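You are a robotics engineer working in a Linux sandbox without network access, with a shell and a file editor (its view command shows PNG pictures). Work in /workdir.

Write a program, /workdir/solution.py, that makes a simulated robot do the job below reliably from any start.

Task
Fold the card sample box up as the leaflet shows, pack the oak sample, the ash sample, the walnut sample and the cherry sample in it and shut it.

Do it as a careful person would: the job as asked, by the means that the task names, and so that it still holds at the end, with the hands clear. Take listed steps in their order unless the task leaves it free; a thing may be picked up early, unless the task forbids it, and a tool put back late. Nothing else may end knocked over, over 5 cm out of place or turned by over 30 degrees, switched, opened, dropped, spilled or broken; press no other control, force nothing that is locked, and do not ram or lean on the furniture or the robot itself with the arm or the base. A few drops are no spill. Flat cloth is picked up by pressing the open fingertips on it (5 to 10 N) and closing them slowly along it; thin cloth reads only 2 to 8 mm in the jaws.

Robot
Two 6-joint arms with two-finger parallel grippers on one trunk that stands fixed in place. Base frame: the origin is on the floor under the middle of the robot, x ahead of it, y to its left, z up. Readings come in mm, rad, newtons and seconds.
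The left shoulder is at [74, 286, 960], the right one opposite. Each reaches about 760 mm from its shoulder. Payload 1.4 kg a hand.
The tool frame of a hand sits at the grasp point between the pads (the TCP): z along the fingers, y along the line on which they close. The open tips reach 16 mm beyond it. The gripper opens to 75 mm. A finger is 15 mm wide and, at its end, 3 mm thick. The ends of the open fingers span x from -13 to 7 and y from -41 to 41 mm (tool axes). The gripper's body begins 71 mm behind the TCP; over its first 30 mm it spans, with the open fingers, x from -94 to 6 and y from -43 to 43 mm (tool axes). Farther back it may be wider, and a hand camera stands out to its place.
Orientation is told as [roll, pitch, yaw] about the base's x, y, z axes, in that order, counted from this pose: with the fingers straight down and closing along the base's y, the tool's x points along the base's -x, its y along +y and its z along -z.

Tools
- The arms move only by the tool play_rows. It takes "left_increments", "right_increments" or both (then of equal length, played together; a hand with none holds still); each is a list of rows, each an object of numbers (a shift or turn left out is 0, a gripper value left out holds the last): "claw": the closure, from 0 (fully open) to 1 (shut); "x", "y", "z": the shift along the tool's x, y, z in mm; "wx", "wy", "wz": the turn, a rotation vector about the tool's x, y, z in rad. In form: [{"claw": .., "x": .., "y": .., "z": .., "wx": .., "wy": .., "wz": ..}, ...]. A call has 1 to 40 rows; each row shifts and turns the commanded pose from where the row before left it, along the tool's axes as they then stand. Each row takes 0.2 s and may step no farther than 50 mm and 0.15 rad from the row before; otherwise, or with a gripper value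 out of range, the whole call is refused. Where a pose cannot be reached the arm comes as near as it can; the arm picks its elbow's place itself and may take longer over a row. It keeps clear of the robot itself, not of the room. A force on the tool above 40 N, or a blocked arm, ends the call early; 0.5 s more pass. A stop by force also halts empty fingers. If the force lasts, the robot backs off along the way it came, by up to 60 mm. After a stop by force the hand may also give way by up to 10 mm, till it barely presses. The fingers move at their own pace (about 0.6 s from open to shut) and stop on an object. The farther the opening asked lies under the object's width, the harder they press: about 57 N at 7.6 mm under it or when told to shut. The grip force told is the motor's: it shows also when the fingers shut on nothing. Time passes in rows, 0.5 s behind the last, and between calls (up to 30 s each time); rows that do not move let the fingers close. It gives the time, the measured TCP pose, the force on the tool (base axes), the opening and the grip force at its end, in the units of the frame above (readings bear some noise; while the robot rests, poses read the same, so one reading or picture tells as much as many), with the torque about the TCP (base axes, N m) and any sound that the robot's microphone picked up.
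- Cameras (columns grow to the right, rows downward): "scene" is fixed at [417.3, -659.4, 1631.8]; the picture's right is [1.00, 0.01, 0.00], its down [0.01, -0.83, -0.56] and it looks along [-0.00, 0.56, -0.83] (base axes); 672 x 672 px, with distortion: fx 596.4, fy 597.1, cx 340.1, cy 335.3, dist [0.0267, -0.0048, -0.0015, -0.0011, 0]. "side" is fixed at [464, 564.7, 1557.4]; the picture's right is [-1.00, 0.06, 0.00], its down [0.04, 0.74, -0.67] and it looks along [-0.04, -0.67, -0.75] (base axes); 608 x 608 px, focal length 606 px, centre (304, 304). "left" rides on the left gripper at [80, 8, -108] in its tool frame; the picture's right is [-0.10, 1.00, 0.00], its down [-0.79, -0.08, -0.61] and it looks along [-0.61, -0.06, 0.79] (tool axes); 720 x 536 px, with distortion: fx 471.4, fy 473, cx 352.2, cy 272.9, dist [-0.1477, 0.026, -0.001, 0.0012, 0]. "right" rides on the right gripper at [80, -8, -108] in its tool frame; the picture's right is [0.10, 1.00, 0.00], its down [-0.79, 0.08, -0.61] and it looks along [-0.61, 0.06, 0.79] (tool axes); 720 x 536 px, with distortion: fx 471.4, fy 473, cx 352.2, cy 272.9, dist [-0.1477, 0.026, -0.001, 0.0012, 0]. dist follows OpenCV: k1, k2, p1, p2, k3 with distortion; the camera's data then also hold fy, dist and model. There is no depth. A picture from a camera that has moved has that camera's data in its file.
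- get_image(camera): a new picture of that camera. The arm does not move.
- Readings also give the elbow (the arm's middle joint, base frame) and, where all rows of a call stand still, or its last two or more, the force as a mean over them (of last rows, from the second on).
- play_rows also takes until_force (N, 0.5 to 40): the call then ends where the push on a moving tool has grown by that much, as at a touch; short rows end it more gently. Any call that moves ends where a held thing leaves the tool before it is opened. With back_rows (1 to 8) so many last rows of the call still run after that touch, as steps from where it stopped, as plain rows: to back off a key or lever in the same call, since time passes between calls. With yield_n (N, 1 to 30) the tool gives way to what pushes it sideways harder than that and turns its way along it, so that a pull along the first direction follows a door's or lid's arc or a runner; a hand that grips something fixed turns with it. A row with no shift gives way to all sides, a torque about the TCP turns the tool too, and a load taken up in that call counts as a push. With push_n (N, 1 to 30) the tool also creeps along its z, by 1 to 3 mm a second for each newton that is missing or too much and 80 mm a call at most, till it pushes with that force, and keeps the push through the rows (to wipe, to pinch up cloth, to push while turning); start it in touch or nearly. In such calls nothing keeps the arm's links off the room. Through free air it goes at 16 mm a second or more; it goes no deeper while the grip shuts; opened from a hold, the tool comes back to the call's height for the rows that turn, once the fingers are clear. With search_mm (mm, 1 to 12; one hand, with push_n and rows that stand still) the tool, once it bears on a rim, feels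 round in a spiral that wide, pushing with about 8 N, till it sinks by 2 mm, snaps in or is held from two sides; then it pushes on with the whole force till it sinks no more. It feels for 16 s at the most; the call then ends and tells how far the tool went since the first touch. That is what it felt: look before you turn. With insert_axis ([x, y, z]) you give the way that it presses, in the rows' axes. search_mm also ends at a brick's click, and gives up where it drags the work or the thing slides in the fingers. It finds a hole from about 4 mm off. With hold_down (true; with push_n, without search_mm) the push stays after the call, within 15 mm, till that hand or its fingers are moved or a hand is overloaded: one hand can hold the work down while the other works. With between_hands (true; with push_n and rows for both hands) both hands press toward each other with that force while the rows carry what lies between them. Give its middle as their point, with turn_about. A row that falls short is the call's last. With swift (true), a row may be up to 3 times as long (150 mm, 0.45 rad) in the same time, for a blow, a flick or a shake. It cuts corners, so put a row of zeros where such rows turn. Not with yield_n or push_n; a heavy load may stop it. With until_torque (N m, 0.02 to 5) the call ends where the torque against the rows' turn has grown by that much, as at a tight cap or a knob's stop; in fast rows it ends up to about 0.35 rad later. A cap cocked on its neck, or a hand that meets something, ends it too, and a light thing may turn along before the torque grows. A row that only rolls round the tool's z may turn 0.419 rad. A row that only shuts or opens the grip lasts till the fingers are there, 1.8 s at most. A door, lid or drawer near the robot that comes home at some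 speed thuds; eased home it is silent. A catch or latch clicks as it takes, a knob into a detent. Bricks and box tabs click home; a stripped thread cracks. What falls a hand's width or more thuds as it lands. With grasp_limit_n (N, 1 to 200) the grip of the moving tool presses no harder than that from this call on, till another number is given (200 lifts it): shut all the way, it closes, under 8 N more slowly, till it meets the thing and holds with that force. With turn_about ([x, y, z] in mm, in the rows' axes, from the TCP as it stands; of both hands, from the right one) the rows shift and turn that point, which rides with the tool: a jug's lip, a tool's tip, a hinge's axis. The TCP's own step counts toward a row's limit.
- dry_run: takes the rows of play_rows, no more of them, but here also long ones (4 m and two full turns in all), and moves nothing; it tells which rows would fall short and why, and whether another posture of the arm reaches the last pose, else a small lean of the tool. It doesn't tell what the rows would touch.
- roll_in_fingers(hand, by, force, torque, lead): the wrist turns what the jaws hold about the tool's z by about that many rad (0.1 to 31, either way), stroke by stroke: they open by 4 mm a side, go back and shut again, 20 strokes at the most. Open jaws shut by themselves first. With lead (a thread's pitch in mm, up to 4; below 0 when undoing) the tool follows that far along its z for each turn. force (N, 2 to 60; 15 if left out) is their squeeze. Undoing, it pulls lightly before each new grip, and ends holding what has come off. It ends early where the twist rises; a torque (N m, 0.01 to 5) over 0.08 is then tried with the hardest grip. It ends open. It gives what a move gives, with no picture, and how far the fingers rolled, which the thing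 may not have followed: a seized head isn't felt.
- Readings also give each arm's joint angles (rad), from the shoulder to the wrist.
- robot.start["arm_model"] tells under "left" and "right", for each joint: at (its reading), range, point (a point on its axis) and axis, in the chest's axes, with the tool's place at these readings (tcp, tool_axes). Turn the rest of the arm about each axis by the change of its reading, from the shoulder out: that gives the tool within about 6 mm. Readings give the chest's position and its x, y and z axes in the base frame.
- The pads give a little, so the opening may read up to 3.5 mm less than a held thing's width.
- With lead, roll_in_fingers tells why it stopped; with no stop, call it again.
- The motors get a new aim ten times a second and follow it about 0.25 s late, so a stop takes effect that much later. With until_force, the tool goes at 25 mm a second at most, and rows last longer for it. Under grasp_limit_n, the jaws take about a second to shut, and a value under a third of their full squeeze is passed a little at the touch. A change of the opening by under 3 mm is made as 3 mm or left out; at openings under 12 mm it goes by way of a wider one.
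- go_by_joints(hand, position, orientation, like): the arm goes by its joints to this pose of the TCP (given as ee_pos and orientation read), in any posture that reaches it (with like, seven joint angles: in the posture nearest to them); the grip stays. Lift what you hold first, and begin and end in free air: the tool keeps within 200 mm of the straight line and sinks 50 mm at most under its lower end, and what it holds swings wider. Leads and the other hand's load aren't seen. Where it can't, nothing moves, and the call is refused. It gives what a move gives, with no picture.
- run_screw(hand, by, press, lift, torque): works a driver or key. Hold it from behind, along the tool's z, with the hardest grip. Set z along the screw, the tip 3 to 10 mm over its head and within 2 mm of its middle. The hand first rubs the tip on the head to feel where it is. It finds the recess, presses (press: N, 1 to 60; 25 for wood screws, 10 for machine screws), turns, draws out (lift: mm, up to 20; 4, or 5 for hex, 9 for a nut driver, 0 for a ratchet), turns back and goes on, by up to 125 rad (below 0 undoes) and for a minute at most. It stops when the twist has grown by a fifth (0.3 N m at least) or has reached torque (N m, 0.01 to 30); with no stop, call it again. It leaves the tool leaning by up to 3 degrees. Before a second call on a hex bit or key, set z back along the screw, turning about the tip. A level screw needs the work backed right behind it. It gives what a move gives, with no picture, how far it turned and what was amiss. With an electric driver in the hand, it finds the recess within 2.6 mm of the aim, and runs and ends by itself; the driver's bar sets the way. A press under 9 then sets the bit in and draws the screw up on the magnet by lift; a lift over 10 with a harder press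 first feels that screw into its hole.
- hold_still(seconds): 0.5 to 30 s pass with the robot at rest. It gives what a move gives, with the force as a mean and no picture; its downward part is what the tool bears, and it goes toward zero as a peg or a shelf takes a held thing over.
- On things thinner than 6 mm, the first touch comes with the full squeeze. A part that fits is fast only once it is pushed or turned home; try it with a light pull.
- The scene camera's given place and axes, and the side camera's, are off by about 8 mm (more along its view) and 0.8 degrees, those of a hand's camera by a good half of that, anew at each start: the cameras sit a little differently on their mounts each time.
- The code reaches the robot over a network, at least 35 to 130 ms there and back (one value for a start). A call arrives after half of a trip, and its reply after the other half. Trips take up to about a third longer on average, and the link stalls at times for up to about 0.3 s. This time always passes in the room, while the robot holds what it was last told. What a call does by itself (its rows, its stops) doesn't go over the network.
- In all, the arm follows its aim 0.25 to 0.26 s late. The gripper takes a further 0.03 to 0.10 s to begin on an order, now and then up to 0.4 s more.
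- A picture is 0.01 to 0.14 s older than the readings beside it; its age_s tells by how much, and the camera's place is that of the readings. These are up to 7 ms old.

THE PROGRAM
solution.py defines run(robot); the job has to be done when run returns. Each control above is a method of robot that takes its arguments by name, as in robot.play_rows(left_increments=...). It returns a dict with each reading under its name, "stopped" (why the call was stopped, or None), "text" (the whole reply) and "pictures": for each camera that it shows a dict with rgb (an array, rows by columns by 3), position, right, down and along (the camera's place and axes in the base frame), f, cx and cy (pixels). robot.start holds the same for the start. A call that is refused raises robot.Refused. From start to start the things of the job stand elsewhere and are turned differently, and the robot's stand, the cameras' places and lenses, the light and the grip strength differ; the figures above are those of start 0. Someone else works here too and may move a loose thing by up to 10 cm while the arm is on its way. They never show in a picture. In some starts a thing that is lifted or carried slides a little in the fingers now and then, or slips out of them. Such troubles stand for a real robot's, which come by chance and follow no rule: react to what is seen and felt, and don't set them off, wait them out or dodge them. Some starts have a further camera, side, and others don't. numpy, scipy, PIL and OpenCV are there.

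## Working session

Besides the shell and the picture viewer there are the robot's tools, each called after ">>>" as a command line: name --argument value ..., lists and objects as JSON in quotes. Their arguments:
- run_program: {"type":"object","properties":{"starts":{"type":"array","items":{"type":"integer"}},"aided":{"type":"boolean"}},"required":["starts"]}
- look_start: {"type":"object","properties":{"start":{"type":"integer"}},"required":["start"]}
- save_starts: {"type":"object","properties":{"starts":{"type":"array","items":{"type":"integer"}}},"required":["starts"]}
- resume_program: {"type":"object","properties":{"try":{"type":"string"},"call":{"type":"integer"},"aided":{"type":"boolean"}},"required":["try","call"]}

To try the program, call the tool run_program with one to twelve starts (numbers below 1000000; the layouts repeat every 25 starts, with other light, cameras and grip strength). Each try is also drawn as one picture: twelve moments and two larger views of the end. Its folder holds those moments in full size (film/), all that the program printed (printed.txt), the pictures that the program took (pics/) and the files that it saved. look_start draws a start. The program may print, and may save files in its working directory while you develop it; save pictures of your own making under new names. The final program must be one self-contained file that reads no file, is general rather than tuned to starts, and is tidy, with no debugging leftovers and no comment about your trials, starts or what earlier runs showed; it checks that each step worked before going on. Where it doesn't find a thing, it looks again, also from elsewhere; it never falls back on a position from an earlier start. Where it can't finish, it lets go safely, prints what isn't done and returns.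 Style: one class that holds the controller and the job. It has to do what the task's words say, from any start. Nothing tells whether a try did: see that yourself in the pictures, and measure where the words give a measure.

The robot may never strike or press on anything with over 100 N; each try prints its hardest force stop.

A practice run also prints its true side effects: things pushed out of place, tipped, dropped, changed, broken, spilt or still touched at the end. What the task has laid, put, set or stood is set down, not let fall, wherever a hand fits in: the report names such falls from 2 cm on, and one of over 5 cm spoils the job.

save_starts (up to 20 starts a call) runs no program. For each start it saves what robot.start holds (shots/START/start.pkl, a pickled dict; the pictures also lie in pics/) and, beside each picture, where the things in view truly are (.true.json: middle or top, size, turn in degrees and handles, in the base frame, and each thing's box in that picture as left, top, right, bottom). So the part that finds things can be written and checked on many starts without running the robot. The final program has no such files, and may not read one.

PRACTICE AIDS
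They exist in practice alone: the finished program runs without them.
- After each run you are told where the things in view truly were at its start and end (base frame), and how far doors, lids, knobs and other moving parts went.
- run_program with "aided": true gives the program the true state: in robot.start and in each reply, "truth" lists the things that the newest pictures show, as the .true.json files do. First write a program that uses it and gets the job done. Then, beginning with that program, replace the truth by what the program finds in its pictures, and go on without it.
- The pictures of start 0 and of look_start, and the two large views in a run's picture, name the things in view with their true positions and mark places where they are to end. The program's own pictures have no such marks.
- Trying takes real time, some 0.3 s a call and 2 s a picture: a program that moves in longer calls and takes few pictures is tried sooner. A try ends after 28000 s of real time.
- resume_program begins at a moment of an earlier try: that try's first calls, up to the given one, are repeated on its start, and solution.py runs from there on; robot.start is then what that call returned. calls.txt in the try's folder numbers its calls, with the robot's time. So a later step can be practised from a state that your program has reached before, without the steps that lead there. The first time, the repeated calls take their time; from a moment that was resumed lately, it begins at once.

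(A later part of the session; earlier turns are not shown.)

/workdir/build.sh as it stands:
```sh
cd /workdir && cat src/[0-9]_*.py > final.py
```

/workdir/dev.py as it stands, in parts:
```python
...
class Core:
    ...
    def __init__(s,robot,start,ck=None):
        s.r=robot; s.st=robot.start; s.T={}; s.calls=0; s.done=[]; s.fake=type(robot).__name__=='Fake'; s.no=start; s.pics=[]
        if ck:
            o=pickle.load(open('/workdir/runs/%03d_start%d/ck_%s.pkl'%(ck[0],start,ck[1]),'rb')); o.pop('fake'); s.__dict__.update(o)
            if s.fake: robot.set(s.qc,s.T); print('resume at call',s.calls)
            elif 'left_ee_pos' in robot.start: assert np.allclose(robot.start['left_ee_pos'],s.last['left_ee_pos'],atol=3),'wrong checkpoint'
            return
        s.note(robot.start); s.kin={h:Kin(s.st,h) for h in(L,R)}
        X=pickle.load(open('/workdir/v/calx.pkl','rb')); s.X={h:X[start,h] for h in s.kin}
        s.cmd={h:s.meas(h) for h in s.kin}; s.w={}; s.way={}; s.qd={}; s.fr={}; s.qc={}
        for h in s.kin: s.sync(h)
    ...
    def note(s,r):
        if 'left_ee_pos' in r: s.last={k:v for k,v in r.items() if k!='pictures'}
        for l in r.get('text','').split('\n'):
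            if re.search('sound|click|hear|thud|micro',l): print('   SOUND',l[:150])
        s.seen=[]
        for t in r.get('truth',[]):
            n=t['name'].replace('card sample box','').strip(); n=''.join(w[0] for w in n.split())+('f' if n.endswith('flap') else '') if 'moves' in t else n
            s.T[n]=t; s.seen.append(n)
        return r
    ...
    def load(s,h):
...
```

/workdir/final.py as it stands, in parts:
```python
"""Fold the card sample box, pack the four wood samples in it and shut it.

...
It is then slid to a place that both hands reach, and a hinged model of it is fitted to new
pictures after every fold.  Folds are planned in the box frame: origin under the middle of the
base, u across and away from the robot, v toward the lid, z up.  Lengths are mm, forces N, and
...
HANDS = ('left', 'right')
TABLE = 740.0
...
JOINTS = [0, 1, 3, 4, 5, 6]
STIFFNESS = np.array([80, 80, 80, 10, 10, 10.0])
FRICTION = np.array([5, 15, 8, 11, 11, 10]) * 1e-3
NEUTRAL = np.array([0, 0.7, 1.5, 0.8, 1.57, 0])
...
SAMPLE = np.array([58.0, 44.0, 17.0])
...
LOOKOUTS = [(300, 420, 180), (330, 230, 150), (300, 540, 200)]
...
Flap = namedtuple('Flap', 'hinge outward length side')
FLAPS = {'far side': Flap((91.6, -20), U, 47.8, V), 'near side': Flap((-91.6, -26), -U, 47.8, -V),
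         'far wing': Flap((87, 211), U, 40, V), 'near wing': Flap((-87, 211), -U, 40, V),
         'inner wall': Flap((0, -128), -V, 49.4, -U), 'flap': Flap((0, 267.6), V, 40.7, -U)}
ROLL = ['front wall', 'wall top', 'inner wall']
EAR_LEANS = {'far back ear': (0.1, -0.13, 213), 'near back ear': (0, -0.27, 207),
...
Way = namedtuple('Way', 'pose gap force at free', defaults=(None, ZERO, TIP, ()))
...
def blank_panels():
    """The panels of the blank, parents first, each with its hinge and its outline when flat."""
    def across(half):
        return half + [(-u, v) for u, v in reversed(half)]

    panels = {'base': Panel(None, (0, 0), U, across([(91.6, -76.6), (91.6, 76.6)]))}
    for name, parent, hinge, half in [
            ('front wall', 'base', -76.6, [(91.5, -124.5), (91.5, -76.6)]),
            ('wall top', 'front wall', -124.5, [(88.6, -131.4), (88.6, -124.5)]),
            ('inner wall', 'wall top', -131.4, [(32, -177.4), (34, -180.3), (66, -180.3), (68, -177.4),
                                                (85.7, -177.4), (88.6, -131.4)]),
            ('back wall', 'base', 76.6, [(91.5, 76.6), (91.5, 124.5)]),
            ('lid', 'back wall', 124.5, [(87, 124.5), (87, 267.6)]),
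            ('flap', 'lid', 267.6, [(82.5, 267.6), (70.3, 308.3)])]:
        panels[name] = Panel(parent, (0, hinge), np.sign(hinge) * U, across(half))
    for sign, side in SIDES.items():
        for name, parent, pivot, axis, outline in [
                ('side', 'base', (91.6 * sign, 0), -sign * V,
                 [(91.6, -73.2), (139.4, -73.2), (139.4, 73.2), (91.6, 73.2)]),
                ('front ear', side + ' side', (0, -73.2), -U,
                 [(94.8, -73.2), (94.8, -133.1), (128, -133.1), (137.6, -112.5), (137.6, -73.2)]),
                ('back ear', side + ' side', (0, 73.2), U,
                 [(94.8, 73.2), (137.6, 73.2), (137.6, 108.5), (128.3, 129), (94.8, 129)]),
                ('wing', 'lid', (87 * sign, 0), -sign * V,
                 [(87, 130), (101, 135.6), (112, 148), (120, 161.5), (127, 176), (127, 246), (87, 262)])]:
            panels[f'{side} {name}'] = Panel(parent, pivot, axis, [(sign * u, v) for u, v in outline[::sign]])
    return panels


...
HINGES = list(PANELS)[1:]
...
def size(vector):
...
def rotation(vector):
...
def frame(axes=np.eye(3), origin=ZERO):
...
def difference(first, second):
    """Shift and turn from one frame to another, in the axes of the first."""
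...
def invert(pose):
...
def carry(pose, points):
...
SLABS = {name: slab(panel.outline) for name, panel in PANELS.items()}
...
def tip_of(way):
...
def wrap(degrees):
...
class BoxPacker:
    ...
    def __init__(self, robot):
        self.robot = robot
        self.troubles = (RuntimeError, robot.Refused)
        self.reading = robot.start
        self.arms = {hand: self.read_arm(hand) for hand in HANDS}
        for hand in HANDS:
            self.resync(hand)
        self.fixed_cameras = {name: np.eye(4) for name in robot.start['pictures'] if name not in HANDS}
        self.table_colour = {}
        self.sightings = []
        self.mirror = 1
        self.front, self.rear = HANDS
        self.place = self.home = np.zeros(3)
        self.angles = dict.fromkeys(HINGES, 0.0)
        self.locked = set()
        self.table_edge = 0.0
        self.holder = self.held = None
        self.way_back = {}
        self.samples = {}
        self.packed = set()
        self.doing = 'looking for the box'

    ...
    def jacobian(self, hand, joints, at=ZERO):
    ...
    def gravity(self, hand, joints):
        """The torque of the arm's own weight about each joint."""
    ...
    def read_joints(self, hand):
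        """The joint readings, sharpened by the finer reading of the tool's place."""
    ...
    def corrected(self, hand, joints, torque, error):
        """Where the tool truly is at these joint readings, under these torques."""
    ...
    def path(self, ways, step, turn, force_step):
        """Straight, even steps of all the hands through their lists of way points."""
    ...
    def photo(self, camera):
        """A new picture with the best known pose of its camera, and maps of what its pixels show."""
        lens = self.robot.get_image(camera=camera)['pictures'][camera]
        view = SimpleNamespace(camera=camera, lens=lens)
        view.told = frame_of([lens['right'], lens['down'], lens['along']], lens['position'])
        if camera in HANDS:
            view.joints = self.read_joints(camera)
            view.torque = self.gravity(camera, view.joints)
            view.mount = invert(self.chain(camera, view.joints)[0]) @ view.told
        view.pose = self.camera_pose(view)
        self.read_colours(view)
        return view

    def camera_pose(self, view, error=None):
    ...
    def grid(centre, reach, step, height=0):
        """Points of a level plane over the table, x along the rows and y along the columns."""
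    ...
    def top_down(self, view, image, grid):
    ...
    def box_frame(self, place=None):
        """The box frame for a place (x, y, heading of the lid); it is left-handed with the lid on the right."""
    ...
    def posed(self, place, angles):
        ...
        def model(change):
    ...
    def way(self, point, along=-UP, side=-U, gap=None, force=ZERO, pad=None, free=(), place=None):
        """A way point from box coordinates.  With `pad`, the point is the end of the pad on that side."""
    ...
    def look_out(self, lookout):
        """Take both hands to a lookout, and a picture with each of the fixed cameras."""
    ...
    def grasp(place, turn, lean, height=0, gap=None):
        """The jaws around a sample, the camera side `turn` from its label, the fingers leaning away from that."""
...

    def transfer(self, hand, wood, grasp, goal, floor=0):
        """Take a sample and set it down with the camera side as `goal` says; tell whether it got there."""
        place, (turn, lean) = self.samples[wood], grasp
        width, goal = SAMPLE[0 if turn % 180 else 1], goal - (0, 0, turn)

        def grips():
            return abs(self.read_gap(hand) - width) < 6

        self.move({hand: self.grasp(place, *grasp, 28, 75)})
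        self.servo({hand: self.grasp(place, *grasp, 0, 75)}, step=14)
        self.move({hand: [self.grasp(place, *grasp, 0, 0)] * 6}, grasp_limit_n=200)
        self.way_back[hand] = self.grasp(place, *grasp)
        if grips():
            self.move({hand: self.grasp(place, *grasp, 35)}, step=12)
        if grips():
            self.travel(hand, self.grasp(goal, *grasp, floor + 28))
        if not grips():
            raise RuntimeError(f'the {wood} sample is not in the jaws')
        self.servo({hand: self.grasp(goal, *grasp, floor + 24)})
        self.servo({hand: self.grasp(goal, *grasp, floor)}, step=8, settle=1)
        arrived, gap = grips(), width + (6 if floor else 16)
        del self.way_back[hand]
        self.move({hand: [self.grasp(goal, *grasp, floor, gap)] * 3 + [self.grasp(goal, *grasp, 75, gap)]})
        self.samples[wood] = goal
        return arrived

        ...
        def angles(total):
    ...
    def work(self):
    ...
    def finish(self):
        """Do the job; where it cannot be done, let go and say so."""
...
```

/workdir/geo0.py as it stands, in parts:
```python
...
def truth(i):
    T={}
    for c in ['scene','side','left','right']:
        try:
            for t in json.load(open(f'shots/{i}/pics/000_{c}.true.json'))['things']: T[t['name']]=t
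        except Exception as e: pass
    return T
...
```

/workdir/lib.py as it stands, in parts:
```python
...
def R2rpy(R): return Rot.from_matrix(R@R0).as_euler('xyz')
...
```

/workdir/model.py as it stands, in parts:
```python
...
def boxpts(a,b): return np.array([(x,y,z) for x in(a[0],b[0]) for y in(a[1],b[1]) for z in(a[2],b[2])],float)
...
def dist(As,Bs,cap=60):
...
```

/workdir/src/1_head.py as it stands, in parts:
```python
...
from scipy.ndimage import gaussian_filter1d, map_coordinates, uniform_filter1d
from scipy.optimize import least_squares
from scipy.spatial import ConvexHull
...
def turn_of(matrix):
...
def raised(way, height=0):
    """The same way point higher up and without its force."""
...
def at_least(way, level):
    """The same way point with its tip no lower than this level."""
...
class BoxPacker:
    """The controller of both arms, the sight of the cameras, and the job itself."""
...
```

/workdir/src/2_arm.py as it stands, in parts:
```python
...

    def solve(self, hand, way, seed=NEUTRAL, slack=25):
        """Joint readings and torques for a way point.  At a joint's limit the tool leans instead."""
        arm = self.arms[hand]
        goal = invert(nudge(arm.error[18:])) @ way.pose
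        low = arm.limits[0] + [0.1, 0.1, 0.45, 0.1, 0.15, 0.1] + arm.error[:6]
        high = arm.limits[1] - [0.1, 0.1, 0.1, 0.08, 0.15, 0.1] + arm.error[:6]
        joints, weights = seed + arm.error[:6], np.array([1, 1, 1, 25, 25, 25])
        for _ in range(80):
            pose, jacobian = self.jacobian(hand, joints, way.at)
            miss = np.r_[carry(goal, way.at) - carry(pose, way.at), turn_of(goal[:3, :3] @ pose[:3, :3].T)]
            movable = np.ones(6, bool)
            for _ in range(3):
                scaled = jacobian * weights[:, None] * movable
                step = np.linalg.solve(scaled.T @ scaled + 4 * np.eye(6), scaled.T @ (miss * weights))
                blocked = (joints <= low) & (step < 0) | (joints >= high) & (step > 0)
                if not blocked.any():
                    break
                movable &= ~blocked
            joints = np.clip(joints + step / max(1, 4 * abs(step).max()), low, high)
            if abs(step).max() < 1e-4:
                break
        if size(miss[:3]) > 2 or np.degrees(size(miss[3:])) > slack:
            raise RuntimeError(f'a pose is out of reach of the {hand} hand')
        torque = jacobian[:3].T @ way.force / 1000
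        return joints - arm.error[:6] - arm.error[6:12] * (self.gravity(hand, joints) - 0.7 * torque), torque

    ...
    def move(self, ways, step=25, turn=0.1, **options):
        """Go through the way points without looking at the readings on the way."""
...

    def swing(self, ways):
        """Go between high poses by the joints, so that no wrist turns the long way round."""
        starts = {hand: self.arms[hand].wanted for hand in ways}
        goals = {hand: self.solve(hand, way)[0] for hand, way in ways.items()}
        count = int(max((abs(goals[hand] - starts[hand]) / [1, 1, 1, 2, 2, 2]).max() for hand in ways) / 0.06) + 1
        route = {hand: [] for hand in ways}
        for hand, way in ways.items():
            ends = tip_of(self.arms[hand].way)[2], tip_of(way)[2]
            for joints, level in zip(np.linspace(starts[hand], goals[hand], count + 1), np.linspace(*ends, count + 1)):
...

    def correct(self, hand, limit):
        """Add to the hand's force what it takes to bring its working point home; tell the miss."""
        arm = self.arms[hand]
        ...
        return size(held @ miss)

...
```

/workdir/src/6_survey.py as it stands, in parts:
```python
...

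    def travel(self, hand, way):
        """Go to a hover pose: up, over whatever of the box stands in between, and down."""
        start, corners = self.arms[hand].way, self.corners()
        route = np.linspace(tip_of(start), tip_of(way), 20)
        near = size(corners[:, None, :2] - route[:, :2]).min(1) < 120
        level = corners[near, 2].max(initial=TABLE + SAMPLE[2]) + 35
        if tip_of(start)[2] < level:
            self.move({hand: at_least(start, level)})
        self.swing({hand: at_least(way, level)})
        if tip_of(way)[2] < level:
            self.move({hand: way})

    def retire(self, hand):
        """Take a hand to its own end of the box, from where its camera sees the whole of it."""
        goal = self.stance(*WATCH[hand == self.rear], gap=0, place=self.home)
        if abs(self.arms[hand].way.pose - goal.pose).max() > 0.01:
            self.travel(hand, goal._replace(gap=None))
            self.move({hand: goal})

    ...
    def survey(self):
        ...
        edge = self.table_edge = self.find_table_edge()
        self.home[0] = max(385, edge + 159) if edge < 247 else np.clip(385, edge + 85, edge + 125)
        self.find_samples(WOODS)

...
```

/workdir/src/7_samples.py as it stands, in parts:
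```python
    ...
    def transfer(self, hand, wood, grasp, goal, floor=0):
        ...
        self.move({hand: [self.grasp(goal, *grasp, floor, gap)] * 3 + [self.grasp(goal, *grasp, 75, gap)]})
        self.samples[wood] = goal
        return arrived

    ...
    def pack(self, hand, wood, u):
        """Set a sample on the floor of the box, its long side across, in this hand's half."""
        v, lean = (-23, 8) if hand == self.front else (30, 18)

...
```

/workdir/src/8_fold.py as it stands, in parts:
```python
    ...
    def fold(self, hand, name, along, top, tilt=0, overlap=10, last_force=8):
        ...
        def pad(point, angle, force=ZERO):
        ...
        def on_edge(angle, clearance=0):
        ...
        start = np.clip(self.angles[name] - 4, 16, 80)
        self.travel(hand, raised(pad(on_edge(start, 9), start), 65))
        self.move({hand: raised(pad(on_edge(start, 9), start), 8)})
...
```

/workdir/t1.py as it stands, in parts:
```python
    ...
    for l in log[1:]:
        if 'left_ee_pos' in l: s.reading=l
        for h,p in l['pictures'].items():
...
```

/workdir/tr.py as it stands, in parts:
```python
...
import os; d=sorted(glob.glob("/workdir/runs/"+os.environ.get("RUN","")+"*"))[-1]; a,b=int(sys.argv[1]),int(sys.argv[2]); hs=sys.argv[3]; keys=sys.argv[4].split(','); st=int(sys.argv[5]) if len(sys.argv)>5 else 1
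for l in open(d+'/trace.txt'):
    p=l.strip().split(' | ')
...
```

```bash
cd /workdir && mkdir -p old && cp solution.py old/solution_057.py && cat > wrap.py <<'E'
"""dev wrapper round final.BoxPacker: truth logging/override, trace, checkpoints"""
import os,re,pickle,shutil,time,traceback,copy
os.environ['OMP_NUM_THREADS']=os.environ['OPENBLAS_NUM_THREADS']='1'
import numpy as np,cv2
cv2.setNumThreads(1)
import final
from final import *
np.set_printoptions(precision=1,suppress=True,linewidth=200)
SHORT={n:''.join(w[0] for w in n.split()) for n in HINGES}; SHORT.update({'far side':'fs','flap':'flap','lid':'lid','far wing':'Fw','near wing':'Nw'})
I=lambda v:str(np.round(v).astype(int).tolist()).replace(' ','')
def tname(n,mirror):
    far,near=('right','left')[::mirror]
    return {'flap':'lid flap'}.get(n,n.replace('wing','lid wing').replace('far',far).replace('near',near))
class Proxy:
    def __init__(s,robot): s.r=robot; s.start=robot.start; s.Refused=robot.Refused; s.T={}; s.seen=set(); s.calls=0; s.dev=None; s.note(robot.start)
    def note(s,r):
        for l in r.get('text','').split('\n'):
            if re.search('sound|click|hear|thud|micro',l): print('   SOUND',l[:150])
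        if 'truth' not in r: return
        s.seen=set()
        for t in r['truth']:
            n=t['name'].replace('card sample box','').strip(); o=s.T.get(n); s.T[n]=t; s.seen.add(n)
            if o and (n=='' or 'sample' in n) and s.dev and size(np.subtract(o['centre'],t['centre']))>20 and s.dev.act not in('slide','transfer'): print('   JUMP',n or 'box',I(o['centre']),I(t['centre']),'call',s.calls,s.dev.act)
    def __getattr__(s,name):
        def call(**kw):
            r=getattr(s.r,name)(**kw); s.calls+=1; s.note(r)
            if s.dev and 'left_ee_pos' in r: s.dev.reading=r; s.dev.trace()
            if name=='get_image': r['pictures'][kw['camera']]['call']=s.calls
            return r
        return call
class Dev(BoxPacker):
    vision=False; fake=False; stop=None; act=''
    def __init__(s,robot,ck=None):
        p=Proxy(robot); s.G=np.eye(4); s.count=0; s.skip=0; s.depth=0; s.looks=0; s.t0=time.time()
        if ck:
            o=pickle.load(open(ck,'rb')); p.T,p.calls=o.pop('T'),o.pop('calls'); p.start=dict(robot.start,pictures=o.pop('cams')); s.__dict__.update(o); s.skip=s.count; s.count=0; s.t0=time.time()
            s.robot=p; s.troubles=(RuntimeError,robot.Refused); print('resumed at call',p.calls)
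            if 'left_ee_pos' in robot.start and not s.fake: assert np.allclose(robot.start['left_ee_pos'],s.reading['left_ee_pos'],atol=3),'wrong checkpoint'
        else: super().__init__(p)
        p.dev=s
        if not s.fake: shutil.copy('/workdir/final.py','final_used.py')
    def true_place(s):
        T=s.robot.T; b=T['']; a=np.radians(b['yaw']); c=complex(*b['centre'][:2]); seen=s.robot.seen
        pv={'left side':(-91.6,0),'right side':(91.6,0),'front wall':(0,-76.6),'back wall':(0,76.6)}; flat=lambda n:n in seen and abs(T[n]['now'])<3
        if flat('back wall'): pv['lid']=(0,124.5)
        if flat('back wall') and flat('lid'): pv['lid flap']=(0,267.6)
        if flat('front wall'): pv['wall top']=(0,-124.5)
        A=np.array([complex(*p) for n,p in pv.items() if n in seen]+[0]); Z=np.array([complex(*T[n]['pivot'][:2]) for n in pv if n in seen]+[c])
        if len(A)>=4: a=np.angle(((Z-Z.mean())*np.conj(A-A.mean())).sum()); c=Z.mean()-A.mean()*np.exp(1j*a)
        return s.mine(np.array([c.real,c.imag,np.degrees(a)+90]))
    def mine(s,p): return np.r_[carry(s.G,[p[0],p[1],0])[:2],wrap(p[2]+np.degrees(np.arctan2(s.G[1,0],s.G[0,0])))]
    def true_angles(s): return {n:float(s.robot.T.get(tname(n,s.mirror),{}).get('now',0)) for n in HINGES}
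    def true_sample(s,w): t=s.robot.T[w+' sample']; return s.mine([*t['centre'][:2],t['yaw']-90])
    def ang(s,A,seen=False): return ' '.join('%s=%.0f'%(SHORT[n],a) for n,a in A.items() if abs(a)>1.5 and (not seen or tname(n,s.mirror) in s.robot.seen))
    def trace(s):
        if s.fake or '' not in s.robot.T or not hasattr(s,'doing'): return
        B=s.box_frame(); o=[]
        for h in(s.front,s.rear):
            a=s.arms[h]; w=a.way; T=s.true_pose(h); q=s.read_joints(h); J=s.jacobian(h,q,w.at)[1][:3]/1000
            F=np.linalg.lstsq(J.T/(STIFFNESS*FRICTION)[:,None],(a.sent_joints-q)/FRICTION,rcond=None)[0]; R=B[:3,:3].T
            o.append('p%s e%s F%s w%s g%.0f'%(I(carry(invert(B),carry(w.pose,w.at))),I(R@(carry(T,w.at)-carry(w.pose,w.at))),I(R@F),I(R@(w.force+a.extra)),s.read_gap(h)))
        p=s.true_place()
        with open('trace.txt','a') as f: print(s.robot.calls,s.act,'|',' | '.join(o),'| box',I(np.r_[carry(invert(B),[*p[:2],0])[:2],wrap(p[2]-s.place[2])]),s.robot.T[''].get('tilt') or '',s.ang(s.true_angles(),True),file=f)
    def survey(s):
        if s.skip: return
        super().survey()
        if '' in s.robot.T: print('edge %d home %s'%(s.table_edge,I(s.home)),'samples err',[I(np.r_[(p-s.true_sample(w))[:2],wrap((p-s.true_sample(w))[2])]) for w,p in s.samples.items() if w+' sample' in s.robot.T])
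        s.count=0; s.save('survey')
    def sight_blank(s,*a):
        if s.skip and s.count<=s.skip and s.skip>5: return
        s.act='sight'; super().sight_blank(*a)
    def calibrate(s):
        super().calibrate(); o=''
        if '' in s.robot.T: s.G=np.eye(4); p=s.true_place(); s.G=s.box_frame()@invert(s.box_frame(p)); o='place err %s'%(s.place-p)
        for h in HANDS:
            E=np.array([difference(x.view.pose,s.camera_pose(x.view)) for x in s.sightings if x.view.camera==h]); o+=' | %s n%d res %s cam %s'%(h[0],len(E),np.median(abs(E[:,:3]),0),s.arms[h].error[12:15])
        print('calib',o)
        pickle.dump([(s.light(x.view),x.doubt,x.seen,x.round,x.place) for x in s.sightings],open('sightings.pkl','wb'))
    @staticmethod
    def light(v): return SimpleNamespace(**{k:x for k,x in vars(v).items() if k not in('colour','card','brown','lens')},lens={k:x for k,x in v.lens.items() if k!='rgb'})
    def track(s,views,hinges):
        if '' not in s.robot.T: return super().track(views,hinges)
        place,A=s.true_place(),s.true_angles(); s.looks+=1
        pickle.dump(dict(views=[s.light(v) for v in views],colour=s.table_colour,prior=(s.place.copy(),dict(s.angles)),true=(place,A),hinges=hinges,mirror=s.mirror,doing=s.doing,act=s.act,home=s.home,packed=set(s.packed)),open('look_%02d.pkl'%s.looks,'wb'))
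        ch={n:a for n,a in A.items() if abs(a-s.told.get(n,0))>2.5} if hasattr(s,'told') else A; s.told=A
        o='%d %s> %s %s'%(s.robot.calls,s.act,I(np.r_[(place-s.home)[:2],wrap(place[2]-s.home[2])]),' '.join('%s=%.0f'%(SHORT[n],a) for n,a in ch.items() if abs(a)>1.5 or hasattr(s,'first')))
        s.first=1
        if s.vision:
            super().track(views,hinges); o+=' | err %s %s'%(np.r_[(s.place-place)[:2],wrap(s.place[2]-place[2])],' '.join('%s%+.0f'%(SHORT[n],s.angles[n]-a) for n,a in A.items() if abs(s.angles[n]-a)>3.5))
        else: s.place,s.angles=place,A
        print(o)
    def step(s,doing,*a,**k):
        if s.depth: return super().step(doing,*a,**k)
        s.count+=1
        if s.count<=s.skip: return
        if s.stop and s.stop in doing: raise KeyboardInterrupt
        s.depth=1; n=s.robot.calls
        try: super().step(doing,*a,**k)
        finally: s.depth=0
        if s.robot.calls>n: s.save(doing)
    def save(s,doing):
        if s.fake: return
        o={k:v for k,v in s.__dict__.items() if k not in('robot','troubles')}; o['reading']={k:v for k,v in s.reading.items() if k!='pictures'}
        o['sightings']=[SimpleNamespace(**dict(vars(x),view=s.light(x.view))) for x in s.sightings]
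        if doing=='survey': o['count']=1e-9
        pickle.dump(dict(o,T=s.robot.T,calls=s.robot.calls,cams=dict.fromkeys(s.robot.start['pictures'])),open('ck_%04d.pkl'%s.robot.calls,'wb'))
        with open('steps.txt','a') as f: print(s.robot.calls,doing,'%.0fs'%(time.time()-s.t0),file=f)
    def back_off(s):
        print('   back_off at call',s.robot.calls,s.act); super().back_off()
def _tag(name):
    def f(s,*a,**k):
        s.act=name; return getattr(super(Dev,s),name)(*a,**k)
    setattr(Dev,name,f)
for n in 'slide pinch fold_side fold_ear right_side raise_front lock_front fold_wing fold_flap break_back raise_back shut transfer hover'.split(): _tag(n)
def go(robot,cks=None,**kw):
    st=int(re.search(r'start(\d+)',os.getcwd()).group(1)) if 'start' in os.getcwd() else -1; ck=(cks or {}).get(st)
    for k,v in kw.items(): setattr(Dev,k,v)
    s=Dev(robot,ck and '/workdir/runs/%03d_start%d/ck_%04d.pkl'%(ck[0],st,ck[1]))
    try: s.finish()
    except KeyboardInterrupt: print('stop')
    except Exception: print(traceback.format_exc()[-1200:])
    print('calls',s.robot.calls,'real %.0f s cpu %.0f s'%(time.time()-s.t0,time.process_time()))
E
cat > fk.py <<'E'
"""offline dry run of final.py on a layout: reach, row limits, clearances"""
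import sys,pickle,lib,model,geo0
from wrap import *
from scipy.spatial import ConvexHull
class Refused(Exception): pass
class Fake:
    Refused=Refused
    def __init__(s,i):
        s.start=pickle.load(open(f'/workdir/shots/{i}/start.pkl','rb')); s.start['truth']=list(geo0.truth(i).values())
        s.K={h:lib.Kin(s.start,h) for h in HANDS}; s.q={h:np.array(s.start[h+'_joint angles'])[JOINTS] for h in s.K}; s.cmd={h:s.K[h].fk(s.q[h]) for h in s.K}; s.gap={h:75. for h in s.K}
    def read(s):
        r=dict(stopped=None,pictures={},text='')
        for h in s.K:
            T=s.K[h].fk(s.q[h]); r.update({h+'_ee_pos':T[:3,3],h+'_orientation':lib.R2rpy(T[:3,:3]),h+'_joint angles':np.insert(s.q[h],2,0),h+'_finger_gap':s.gap[h],h+'_grasp_force':0})
        return r
    def go_by_joints(s,**k): return s.read()
    def hold_still(s,**k): return s.read()
    def play_rows(s,**kw):
        for h in s.K:
            rows=kw.get(h+'_increments',[]); assert len(rows)<=40
            for w in rows:
                p=[w.get(k,0) for k in 'xyz']; a=[w.get('w'+k,0) for k in 'xyz']
                if size(p)>50 or size(a)>.15: print('   ROW too long',h,size(p),size(a))
                s.cmd[h]=s.cmd[h]@frame(rotation(a),p); s.q[h],e=s.K[h].ik(s.cmd[h],s.q[h])
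                if e>2: print('   IK',h,e)
                if 'claw' in w: s.gap[h]=75*(1-w['claw'])
        return s.read()
EDGE={0:240,12:262}
class F(Dev):
    fake=True; worst={}; width=None; k=0; free=False
    def true_pose(s,h): return s.arms[h].way.pose if hasattr(s.arms[h],'way') else super().true_pose(h)
    def read_gap(s,h): return s.width or super().read_gap(h)
    def photo(s,c): return SimpleNamespace(camera=c)
    def find_blank(s):
        s.look_out(LOOKOUTS[0])
        if not s.sightings: s.place=s.true_place()
    def register(s,v): return None if v.camera not in HANDS else 1
    def photo(s,c): return SimpleNamespace(camera=c,pose=np.eye(4))
    def calibrate(s): pass
    def find_table_edge(s): return s.edge
    def find_samples(s,woods):
        s.look_out(LOOKOUTS[0])
        for w in woods: s.samples.setdefault(w,s.true_sample(w))
    def spot(s,v,w,*a): return .9,s.samples[w]
    def verify(s,*a): return True
    def transfer(s,h,w,g,goal,floor=0):
        s.width=58 if g[0]%180 else 44; print('  ',h,w,I(s.samples[w]),g,'->',I(goal)); r=super().transfer(h,w,g,goal,floor); s.width=None; return r
    def track(s,views,hinges,*a):
        R={'pinch':{n:18 for n in HINGES},'fold_side':{n:85 for n in HINGES},'fold_ear':{n:84 for n in HINGES},'right_side':{n:86 for n in HINGES},'raise_front':dict(zip(ROLL,(53,7,74))),'lock_front':dict(zip(ROLL,(90,90,90))),'fold_wing':{n:95 for n in HINGES},'fold_flap':{'flap':57},'break_back':{'back wall':12},'raise_back':{'back wall':35},'shut':{'back wall':88,'lid':93}}
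        for n in hinges: s.angles[n]=R[s.act].get(n,s.angles[n])
        if s.act=='fold_ear': s.angles[hinges[0].split()[0]+' side']=78
        if s.worst: print(s.doing,s.worst); s.worst={}
    def travel(s,*a): s.free=True; super().travel(*a); s.free=False
    def solve(s,h,w,*a,**k):
        r=super().solve(h,w,*a,**k); return r
    def aim(s,ways):
        r=super().aim(ways); s.k+=1; K=s.robot.r.K; o=[]
        for h,w in ways.items():
            T=s.corrected(h,s.arms[h].wanted,s.gravity(h,s.arms[h].wanted)-.7*STIFFNESS*(r[h][0]-s.arms[h].wanted),s.arms[h].error); l=np.degrees(size(difference(T,w.pose)[3:]))
            if l>(16 if s.free or tip_of(w)[2]>800 else 3): o.append((h[0]+' lean',-l,round(tip_of(w)[2]-740)))
            if w.gap is not None: s.robot.r.gap[h]=w.gap
        if s.k%2==0 or not s.free:
            g=s.robot.r.gap; qc={h:r[h][0] if h in r else s.arms[h].sent_joints for h in HANDS}
            A={h:model.arm(K[h],s.arms[h].wanted,h,g[h]) for h in HANDS}; C={h:model.arm(K[h],qc[h],h,g[h]) for h in HANDS}
            for n,X,m in(('arms',A,22),('cmd',C,30)):
                x=model.dist(X['left'],X['right'],m)
                if x[0]<m: o.append((n,x[0],x[1:]))
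            for h in ways:
                x=model.dist(C[h][:-2],[model.boxpts((-100,-470,780),(140,470,830))],42)
                if x[0]<42: o.append((h[0]+' plate',x[0],x[1]))
                z=min((a[:,2].min()-740,i) for i,a in enumerate(A[h]) if i not in(0,5))
                if z[0]<8: o.append((h[0]+' table',*z))
                if s.free:
                    P=s.posed(s.place,s.angles); x=model.dist(A[h][:16],[carry(p,SLABS[n].corners) for n,p in P.items()],12)
                    if x[0]<12: o.append((h[0]+' box',x[0],list(P)[x[2]]))
        for k,v,i in o:
            if k not in s.worst or v<s.worst[k][0]: s.worst[k]=(round(v),i,s.act,'c%d'%s.robot.calls)
        return r
if __name__=='__main__':
    os.chdir('/tmp'); i=int(sys.argv[1]); F.edge=float(sys.argv[2]); F.stop=sys.argv[3] if len(sys.argv)>3 else None; s=F(Fake(i))
    try: s.work()
    except KeyboardInterrupt: pass
    print(i,'calls',s.robot.calls,s.worst)
E
cat > solution.py <<'E'
import sys; sys.path.insert(0,'/workdir')
from wrap import go
def run(robot): go(robot)
E
time python3 fk.py 12 262 2>&1 | tail -50
```

```text
Traceback (most recent call last):
  File "/workdir/fk.py", line 81, in <module>
    try: s.work()
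         ~~~~~~^^
  File "/workdir/final.py", line 1443, in work
    self.survey()
    ~~~~~~~~~~~^^
  File "/workdir/wrap.py", line 66, in survey
    super().survey()
    ~~~~~~~~~~~~~~^^
  File "/workdir/final.py", line 884, in survey
    self.find_blank()
    ~~~~~~~~~~~~~~~^^
  File "/workdir/fk.py", line 36, in find_blank
    if not s.sightings: s.place=s.true_place()
                                ~~~~~~~~~~~~^^
  File "/workdir/wrap.py", line 43, in true_place
    T=s.robot.T; b=T['']; a=np.radians(b['yaw']); c=complex(*b['centre'][:2]); seen=s.robot.seen
                   ~^^^^
KeyError: ''
real	0m1.317s
user	0m0.949s
sys	0m0.091s
```

```bash
cd /workdir && sed -i "s#f'shots/{i}/pics#f'/workdir/shots/{i}/pics#" geo0.py && wc -l src/* && time python3 fk.py 12 262 2>&1 | tail -50 | cut -c1-260
```

```text
  272 src/1_head.py
  235 src/2_arm.py
  190 src/3_sight.py
   39 src/4_calib.py
   36 src/5_spot.py
  135 src/6_survey.py
  125 src/7_samples.py
  349 src/8_fold.py
   91 src/9_job.py
 1472 total
edge 262 home [385,-115,93] samples err ['[0,0,0]', '[0,0,0]', '[0,0,0]', '[0,0,0]']
   left cherry [485,234,-70] (270, 6) -> [420,450,-157]
creasing the near side {'r plate': (28, 3, 'pinch', 'c126')}
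creasing the near wing {'l plate': (36, 8, 'pinch', 'c172')}
folding the far wing {'arms': (17, (8, 15), 'fold_wing', 'c535'), 'cmd': (28, (9, 15), 'fold_wing', 'c539')}
   right oak [467,-399,101] (0, 8) -> [424,-136,183]
in box oak 0.9 [0. 0. 0.]
   right ash [367,-400,40] (180, 8) -> [348,-140,183]
in box ash 0.9 [   0.    0. -180.]
   left cherry [420,450,-427] (180, 18) -> [421,-83,183]
Stopped while packing the cherry sample: a pose is out of reach of the left hand
   back_off at call 743 transfer
   left cherry [420,450,-427] (180, 18) -> [421,-83,183]
Stopped while packing the cherry sample: a pose is out of reach of the left hand
   back_off at call 769 transfer
   left cherry [420,450,-427] (180, 18) -> [421,-83,183]
Stopped while packing the cherry sample: a pose is out of reach of the left hand
   back_off at call 795 transfer
   left cherry [420,450,-427] (180, 18) -> [421,-83,183]
Stopped while packing the cherry sample: a pose is out of reach of the left hand
   back_off at call 821 transfer
   left cherry [420,450,-427] (180, 18) -> [421,-83,183]
Stopped while packing the cherry sample: a pose is out of reach of the left hand
   back_off at call 847 transfer
   left cherry [420,450,-427] (180, 18) -> [421,-83,183]
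Stopped while packing the cherry sample: a pose is out of reach of the left hand
   back_off at call 873 transfer
Traceback (most recent call last):
  File "/workdir/fk.py", line 81, in <module>
    try: s.work()
         ~~~~~~^^
  File "/workdir/final.py", line 1454, in work
    self.pack(hand, wood, u)
    ~~~~~~~~~^^^^^^^^^^^^^^^
  File "/workdir/final.py", line 1032, in pack
    self.step(f'packing the {wood} sample', lambda: wood in self.packed, put_in, check, tries=6)
    ~~~~~~~~~^^^^^^^^^^^^^^^^^^^^^^^^^^^^^^^^^^^^^^^^^^^^^^^^^^^^^^^^^^^^^^^^^^^^^^^^^^^^^^^^^^^
  File "/workdir/wrap.py", line 98, in step
    try: super().step(doing,*a,**k)
         ~~~~~~~~~~~~^^^^^^^^^^^^^^
  File "/workdir/final.py", line 1398, in step
    raise RuntimeError(f'{tries} tries did not do it')
RuntimeError: 6 tries did not do it
real	0m50.841s
user	0m48.125s
sys	0m0.165s
```

```bash
cd /workdir && python3 - <<'E'
s=open('src/2_arm.py').read()
i=s.index("    def swing("); j=s.index("    def correct(")
s=s[:i]+'''    def travel(self, hand, way):
        """Go to a hover pose by the joints, so that the wrist takes the short way, and over the box, not through it."""
        arm, corners = self.arms[hand], self.corners()

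        def lifted(way, level=TABLE):
            below = corners[size(corners[:, :2] - tip_of(way)[:2]) < 120, 2].max(initial=TABLE + SAMPLE[2])
            return at_least(way, max(level, below + 35))

        first, last = lifted(arm.way), lifted(way)
        start, goal = self.solve(hand, first, arm.wanted)[0], self.solve(hand, last)[0]
        count = int((abs(goal - start) / [1, 1, 1, 2, 2, 2]).max() / 0.06) + 2
        levels = np.linspace(tip_of(first)[2], tip_of(last)[2], count)
        route = [lifted(Way(self.corrected(hand, joints, self.gravity(hand, joints), arm.error), way.gap), level)
                 for joints, level in zip(np.linspace(start, goal, count), levels)]
        self.move({hand: [first] + route[1:-1] + [last, way]}, step=45, turn=0.2)

'''+s[j:]
s=s.replace("seed=NEUTRAL, slack=25","seed=NEUTRAL, slack=35")
open('src/2_arm.py','w').write(s)
s=open('src/6_survey.py').read()
i=s.index("    def travel("); j=s.index("    def retire(")
s=s[:i]+s[j:]
open('src/6_survey.py','w').write(s)
s=open('src/7_samples.py').read()
s=s.replace("self.samples[wood] = goal\n","self.samples[wood] = np.r_[goal[:2], wrap(goal[2])]\n")
open('src/7_samples.py','w').write(s)
s=open('fk.py').read()
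s=s.replace("s.worst[k]=(round(v),i,s.act,'c%d'%s.robot.calls)","s.worst[k]=(round(v),i,s.act,I(carry(invert(s.box_frame()),tip_of(next(iter(ways.values()))))))")
s=s.replace("    def calibrate(s): pass","    def calibrate(s): pass\n    def survey(s):\n        super().survey()\n        if s.x0: s.home[0]=s.x0").replace("F.stop=sys.argv[3] if len(sys.argv)>3 else None;","F.x0=float(sys.argv[3]); F.stop=sys.argv[4] if len(sys.argv)>4 else None;")
open('fk.py','w').write(s)
E
sh build.sh; (python3 fk.py 12 262 378 > /tmp/a.txt 2>&1 & python3 fk.py 12 262 415 > /tmp/b.txt 2>&1; wait); for f in a b; do grep -v "^in box\|^   left\|^   right\|^edge" /tmp/$f.txt | head -20 | cut -c1-260; echo; done
```

```text
creasing the near side {'r plate': (22, 3, 'pinch', '[-110,-26,1]')}
creasing the near wing {'l plate': (30, 9, 'pinch', '[-97,211,1]')}
folding the far wing {'arms': (16, (9, 15), 'fold_wing', '[89,232,85]'), 'cmd': (28, (9, 15), 'fold_wing', '[89,229,8]')}
Stopped while packing the cherry sample: a pose is out of reach of the left hand
   back_off at call 674 transfer
Traceback (most recent call last):
  File "/workdir/final.py", line 1383, in step
    act(attempt)
    ~~~^^^^^^^^^
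  File "/workdir/final.py", line 1012, in put_in
    self.transfer(hand, wood, grasp, slot(), CARD)
    ~~~~~~~~~~~~~^^^^^^^^^^^^^^^^^^^^^^^^^^^^^^^^^
  File "/workdir/fk.py", line 50, in transfer
    s.width=58 if g[0]%180 else 44; print('  ',h,w,I(s.samples[w]),g,'->',I(goal)); r=super().transfer(h,w,g,goal,floor); s.width=None; return r
                                                                                      ~~~~~~~~~~~~~~~~^^^^^^^^^^^^^^^^^^
  File "/workdir/wrap.py", line 112, in f
    s.act=name; return getattr(super(Dev,s),name)(*a,**k)
                       ~~~~~~~~~~~~~~~~~~~~~~~~~~^^^^^^^^
  File "/workdir/final.py", line 949, in transfer
    self.travel(hand, self.grasp(goal, *grasp, floor + 28))

folding the far wing {'arms': (18, (9, 15), 'fold_wing', '[91,231,84]'), 'cmd': (28, (9, 15), 'fold_wing', '[89,229,8]')}
Stopped while packing the cherry sample: a pose is out of reach of the left hand
   back_off at call 669 transfer
Stopped while packing the cherry sample: a pose is out of reach of the left hand
   back_off at call 690 transfer
Stopped while packing the cherry sample: a pose is out of reach of the left hand
   back_off at call 711 transfer
Stopped while packing the cherry sample: a pose is out of reach of the left hand
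   back_off at call 732 transfer
Stopped while packing the cherry sample: a pose is out of reach of the left hand
   back_off at call 753 transfer
Stopped while packing the cherry sample: a pose is out of reach of the left hand
   back_off at call 774 transfer
Traceback (most recent call last):
  File "/workdir/fk.py", line 84, in <module>
    try: s.work()
         ~~~~~~^^
  File "/workdir/final.py", line 1445, in work
    self.pack(hand, wood, u)
    ~~~~~~~~~^^^^^^^^^^^^^^^
```

```bash
cd /workdir && cat > /tmp/r.py <<'E'
import sys; sys.path.insert(0,'/workdir')
from fk import *
s=F(Fake(12)); s.place=np.array([388,-115,93.]); s.rear,s.front=HANDS
for x0 in(388,415):
  s.place[0]=x0
  for h,v in(('left',30),('right',-23)):
    for lean in(8,18,25):
        o=[]
        for z in(3,30,70,125,180):
            w=s.grasp(np.r_[carry(s.box_frame(),(38,v,0))[:2],183],0,lean,z)
            try: q=s.solve(h,w,slack=90)[0]; T=s.corrected(h,q,s.gravity(h,q),s.arms[h].error); o.append('%.0f(q3 %.2f q4 %.2f)'%(np.degrees(size(difference(T,w.pose)[3:])),q[2],q[3]))
            except RuntimeError: o.append('-')
        print(x0,h,lean,*o)
E
python3 /tmp/r.py
```

```text
388 left 8 1(q3 0.47 q4 1.19) 1(q3 0.47 q4 1.23) 3(q3 0.47 q4 1.28) 7(q3 0.47 q4 1.33) -
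388 left 18 0(q3 0.90 q4 0.87) 0(q3 0.86 q4 0.95) 0(q3 0.76 q4 1.08) 0(q3 0.47 q4 1.33) -
388 left 25 0(q3 1.10 q4 0.69) 0(q3 1.07 q4 0.77) 0(q3 1.00 q4 0.89) 0(q3 0.81 q4 1.09) 1(q3 0.47 q4 1.36)
388 right 8 0(q3 1.64 q4 0.59) 0(q3 1.62 q4 0.67) 0(q3 1.56 q4 0.80) 0(q3 1.43 q4 0.99) 0(q3 1.25 q4 1.19)
388 right 18 0(q3 1.88 q4 0.31) 0(q3 1.85 q4 0.40) 0(q3 1.79 q4 0.54) 0(q3 1.68 q4 0.74) 0(q3 1.51 q4 0.94)
388 right 25 0(q3 2.03 q4 0.12) 0(q3 2.00 q4 0.21) 0(q3 1.95 q4 0.36) 0(q3 1.83 q4 0.56) 0(q3 1.68 q4 0.77)
415 left 8 5(q3 0.47 q4 1.11) 6(q3 0.47 q4 1.15) 7(q3 0.47 q4 1.20) 11(q3 0.47 q4 1.25) -
415 left 18 0(q3 0.65 q4 0.99) 0(q3 0.58 q4 1.08) 1(q3 0.47 q4 1.20) 4(q3 0.47 q4 1.25) 8(q3 0.47 q4 1.27)
415 left 25 0(q3 0.93 q4 0.76) 0(q3 0.90 q4 0.84) 0(q3 0.80 q4 0.97) 0(q3 0.54 q4 1.21) 4(q3 0.47 q4 1.28)
415 right 8 0(q3 1.49 q4 0.66) 0(q3 1.46 q4 0.74) 0(q3 1.40 q4 0.86) 0(q3 1.27 q4 1.05) 0(q3 1.06 q4 1.26)
415 right 18 0(q3 1.74 q4 0.37) 0(q3 1.72 q4 0.46) 0(q3 1.66 q4 0.59) 0(q3 1.54 q4 0.78) 0(q3 1.37 q4 0.98)
415 right 25 0(q3 1.90 q4 0.17) 0(q3 1.88 q4 0.26) 0(q3 1.83 q4 0.39) 0(q3 1.71 q4 0.59) 0(q3 1.55 q4 0.80)
```

```bash
cd /workdir && python3 - <<'E'
s=open('src/2_arm.py').read()
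s=s.replace("        for _ in range(80):\n","        for stride in 0.25 * 0.94 ** np.arange(100):\n").replace("step / max(1, 4 * abs(step).max())","step / max(1, abs(step).max() / stride)")
open('src/2_arm.py','w').write(s)
s=open('src/7_samples.py').read()
s=s.replace("else (30, 18)","else (30, 21)")
open('src/7_samples.py','w').write(s)
s=open('src/8_fold.py').read()
s=s.replace("raised(pad(on_edge(start, 9), start), 65)","raised(pad(on_edge(start, 9), start), 40)")
open('src/8_fold.py','w').write(s)
s=open('src/6_survey.py').read()
s=s.replace("max(385, edge + 159) if edge < 247 else np.clip(385, edge + 85, edge + 125)","max(390, edge + 159) if edge < 257 else np.clip(390, edge + 85, edge + 125)")
open('src/6_survey.py','w').write(s)
E
sh build.sh; python3 /tmp/r.py | grep left | cut -c1-30,80-; (python3 fk.py 12 262 0 > /tmp/a.txt 2>&1 & python3 fk.py 18 240 0 > /tmp/b.txt 2>&1; wait); for f in a b; do grep -v "^in box\|^edge" /tmp/$f.txt | head -22 | cut -c1-230; echo; done
```

```text
388 left 8 1(q3 0.47 q4 1.19) 4 1.33) -
388 left 18 0(q3 0.90 q4 0.87)q4 1.33) -
388 left 25 0(q3 1.10 q4 0.69)q4 1.09) 1(q3 0.47 q4 1.36)
415 left 8 5(q3 0.47 q4 1.11) q4 1.25) -
415 left 18 0(q3 0.65 q4 0.99)q4 1.25) 8(q3 0.47 q4 1.27)
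415 left 25 0(q3 0.93 q4 0.76)q4 1.21) 4(q3 0.47 q4 1.28)
   left cherry [485,234,-70] (270, 6) -> [420,450,-157]
creasing the near side {'r plate': (30, 3, 'pinch', '[-110,-26,1]')}
creasing the near wing {'l plate': (38, 8, 'pinch', '[-97,211,1]')}
folding the far wing {'arms': (19, (9, 15), 'fold_wing', '[82,234,78]'), 'cmd': (28, (9, 15), 'fold_wing', '[89,229,8]')}
   right oak [467,-399,101] (0, 8) -> [426,-136,183]
   right ash [367,-400,40] (180, 8) -> [350,-140,183]
   left cherry [420,450,-67] (180, 21) -> [423,-83,183]
Stopped while packing the cherry sample: a pose is out of reach of the left hand
   back_off at call 671 transfer
   left cherry [420,450,-67] (180, 21) -> [423,-83,183]
Stopped while packing the cherry sample: a pose is out of reach of the left hand
   back_off at call 692 transfer
   left cherry [420,450,-67] (180, 21) -> [423,-83,183]
Stopped while packing the cherry sample: a pose is out of reach of the left hand
   back_off at call 713 transfer
   left cherry [420,450,-67] (180, 21) -> [423,-83,183]
Stopped while packing the cherry sample: a pose is out of reach of the left hand
   back_off at call 734 transfer
   left cherry [420,450,-67] (180, 21) -> [423,-83,183]
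Stopped while packing the cherry sample: a pose is out of reach of the left hand
   back_off at call 755 transfer
   left cherry [420,450,-67] (180, 21) -> [423,-83,183]

   left walnut [313,-42,101] (0, 6) -> [420,390,-166]
creasing the near side {'l plate': (40, 8, 'pinch', '[-110,-26,1]')}
folding the far wing {'arms': (21, (15, 4), 'fold_wing', '[90,231,65]'), 'cmd': (29, (15, 4), 'fold_wing', '[89,229,8]')}
   left cherry [676,231,-20] (180, 30) -> [375,300,180]
   left cherry [375,300,0] (180, 8) -> [438,136,-183]
   left walnut [420,390,-166] (0, 8) -> [362,140,-183]
   right oak [356,-604,150] (0, 21) -> [435,83,-183]
   right ash [402,-481,-88] (180, 21) -> [359,87,-183]
packing the ash sample {'cmd': (21, (3, 15), 'transfer', '[-38,30,81]'), 'arms': (22, (4, 15), 'transfer', '[-38,30,57]')}
18 calls 781 {}
```

```bash
cd /workdir && cat > /tmp/r2.py <<'E'
import sys; sys.path.insert(0,'/workdir')
from fk import *
np.set_printoptions(precision=3)
s=F(Fake(12)); s.place=np.array([388,-115,93.]); s.rear,s.front=HANDS
w=s.grasp(np.r_[carry(s.box_frame(),(38,30,0))[:2],183],0,18,180); J=s.jacobian; k=[0]
def jac(h,q,at):
    r=J(h,q,at); k[0]+=1
    if k[0]%12==0 or k[0]>96: print(k,q,tip_of(w)-carry(r[0],TIP))
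    return r
s.jacobian=jac
try: s.solve('left',w,slack=90)
except RuntimeError as e: print(e)
E
python3 /tmp/r2.py
```

```text
[12] [0.876 1.008 0.485 1.456 1.984 1.272] [ 5.335 -5.994  1.248]
a pose is out of reach of the left hand
```

```bash
cd /workdir && python3 - <<'E'
s=open('src/2_arm.py').read()
i=s.index("        joints, weights = seed"); j=s.index("            if abs(step).max() < 1e-4")
s=s[:i]+'''        joints, weights = np.clip(seed + arm.error[:6], low, high), np.array([1, 1, 1, 25, 25, 25])
        for stride in 0.25 * 0.94 ** np.arange(100):
            pose, jacobian = self.jacobian(hand, joints, way.at)
            miss = np.r_[carry(goal, way.at) - carry(pose, way.at), turn_of(goal[:3, :3] @ pose[:3, :3].T)]
            step = lsq_linear(np.r_[jacobian * weights[:, None], 2 * np.eye(6)], np.r_[miss * weights, np.zeros(6)],
                              (low - joints, high - joints), method='bvls').x
            joints = joints + step / max(1, abs(step).max() / stride)
'''+s[j:]
open('src/2_arm.py','w').write(s)
s=open('src/1_head.py').read()
s=s.replace("import least_squares","import least_squares, lsq_linear")
open('src/1_head.py','w').write(s)
E
sh build.sh; python3 /tmp/r.py | grep left | cut -c1-30,80-; cat > fkall.sh <<'E'
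# fkall.sh STOP layouts...   (offline dry runs)
stop=$1; shift
printf '%s\n' "$@" | xargs -P2 -I{} sh -c "python3 /workdir/fk.py {} \$(python3 -c 'import json;print(json.load(open(\"/workdir/v/edges.json\"))[{}])') 0 $stop > /tmp/fk{}.txt 2>&1"
for i in "$@"; do grep -v "^in box\|^edge" /tmp/fk$i.txt | head -${N:-14} | cut -c1-200; done
E
python3 - <<'E'
import sys; sys.path.insert(0,'/workdir')
import pickle,json,numpy as np
from final import *
class R:
    def get_image(s,camera): return dict(pictures=s.start['pictures'])
out=[]
for i in range(25):
    r=R(); r.start=pickle.load(open(f'/workdir/shots/{i}/start.pkl','rb')); s=BoxPacker(r); e=[]
    for c in r.start['pictures']:
        if c in HANDS: continue
        v=s.photo(c); grid=s.grid((260,0),(110,450),2); t,f=(s.top_down(v,im,grid) for im in (v.card<-.3,v.colour[...,1]<-.3)); votes=(t[3:]*f[:-3]).sum(1); e.append(int(grid[np.argmax(gaussian_filter1d(votes,1)),0,0]+3))
    out.append(max(e)); print(i,e,end='; ')
json.dump(out,open('/workdir/v/edges.json','w'))
E
```

```text
388 left 8 1(q3 0.47 q4 1.19) 4 1.33) 11(q3 0.47 q4 1.36)
388 left 18 0(q3 0.90 q4 0.87)q4 1.33) 5(q3 0.47 q4 1.36)
388 left 25 0(q3 1.10 q4 0.69)q4 1.09) 1(q3 0.47 q4 1.36)
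415 left 8 5(q3 0.47 q4 1.11) q4 1.25) 15(q3 0.47 q4 1.28)
415 left 18 0(q3 0.65 q4 0.99)q4 1.25) 8(q3 0.47 q4 1.27)
415 left 25 0(q3 0.93 q4 0.76)q4 1.21) 4(q3 0.47 q4 1.28)Traceback (most recent call last):
  File "<stdin>", line 8, in <module>
  File "/workdir/final.py", line 253, in __init__
    self.troubles = (RuntimeError, robot.Refused)
                                   ^^^^^^^^^^^^^
AttributeError: 'R' object has no attribute 'Refused'
```

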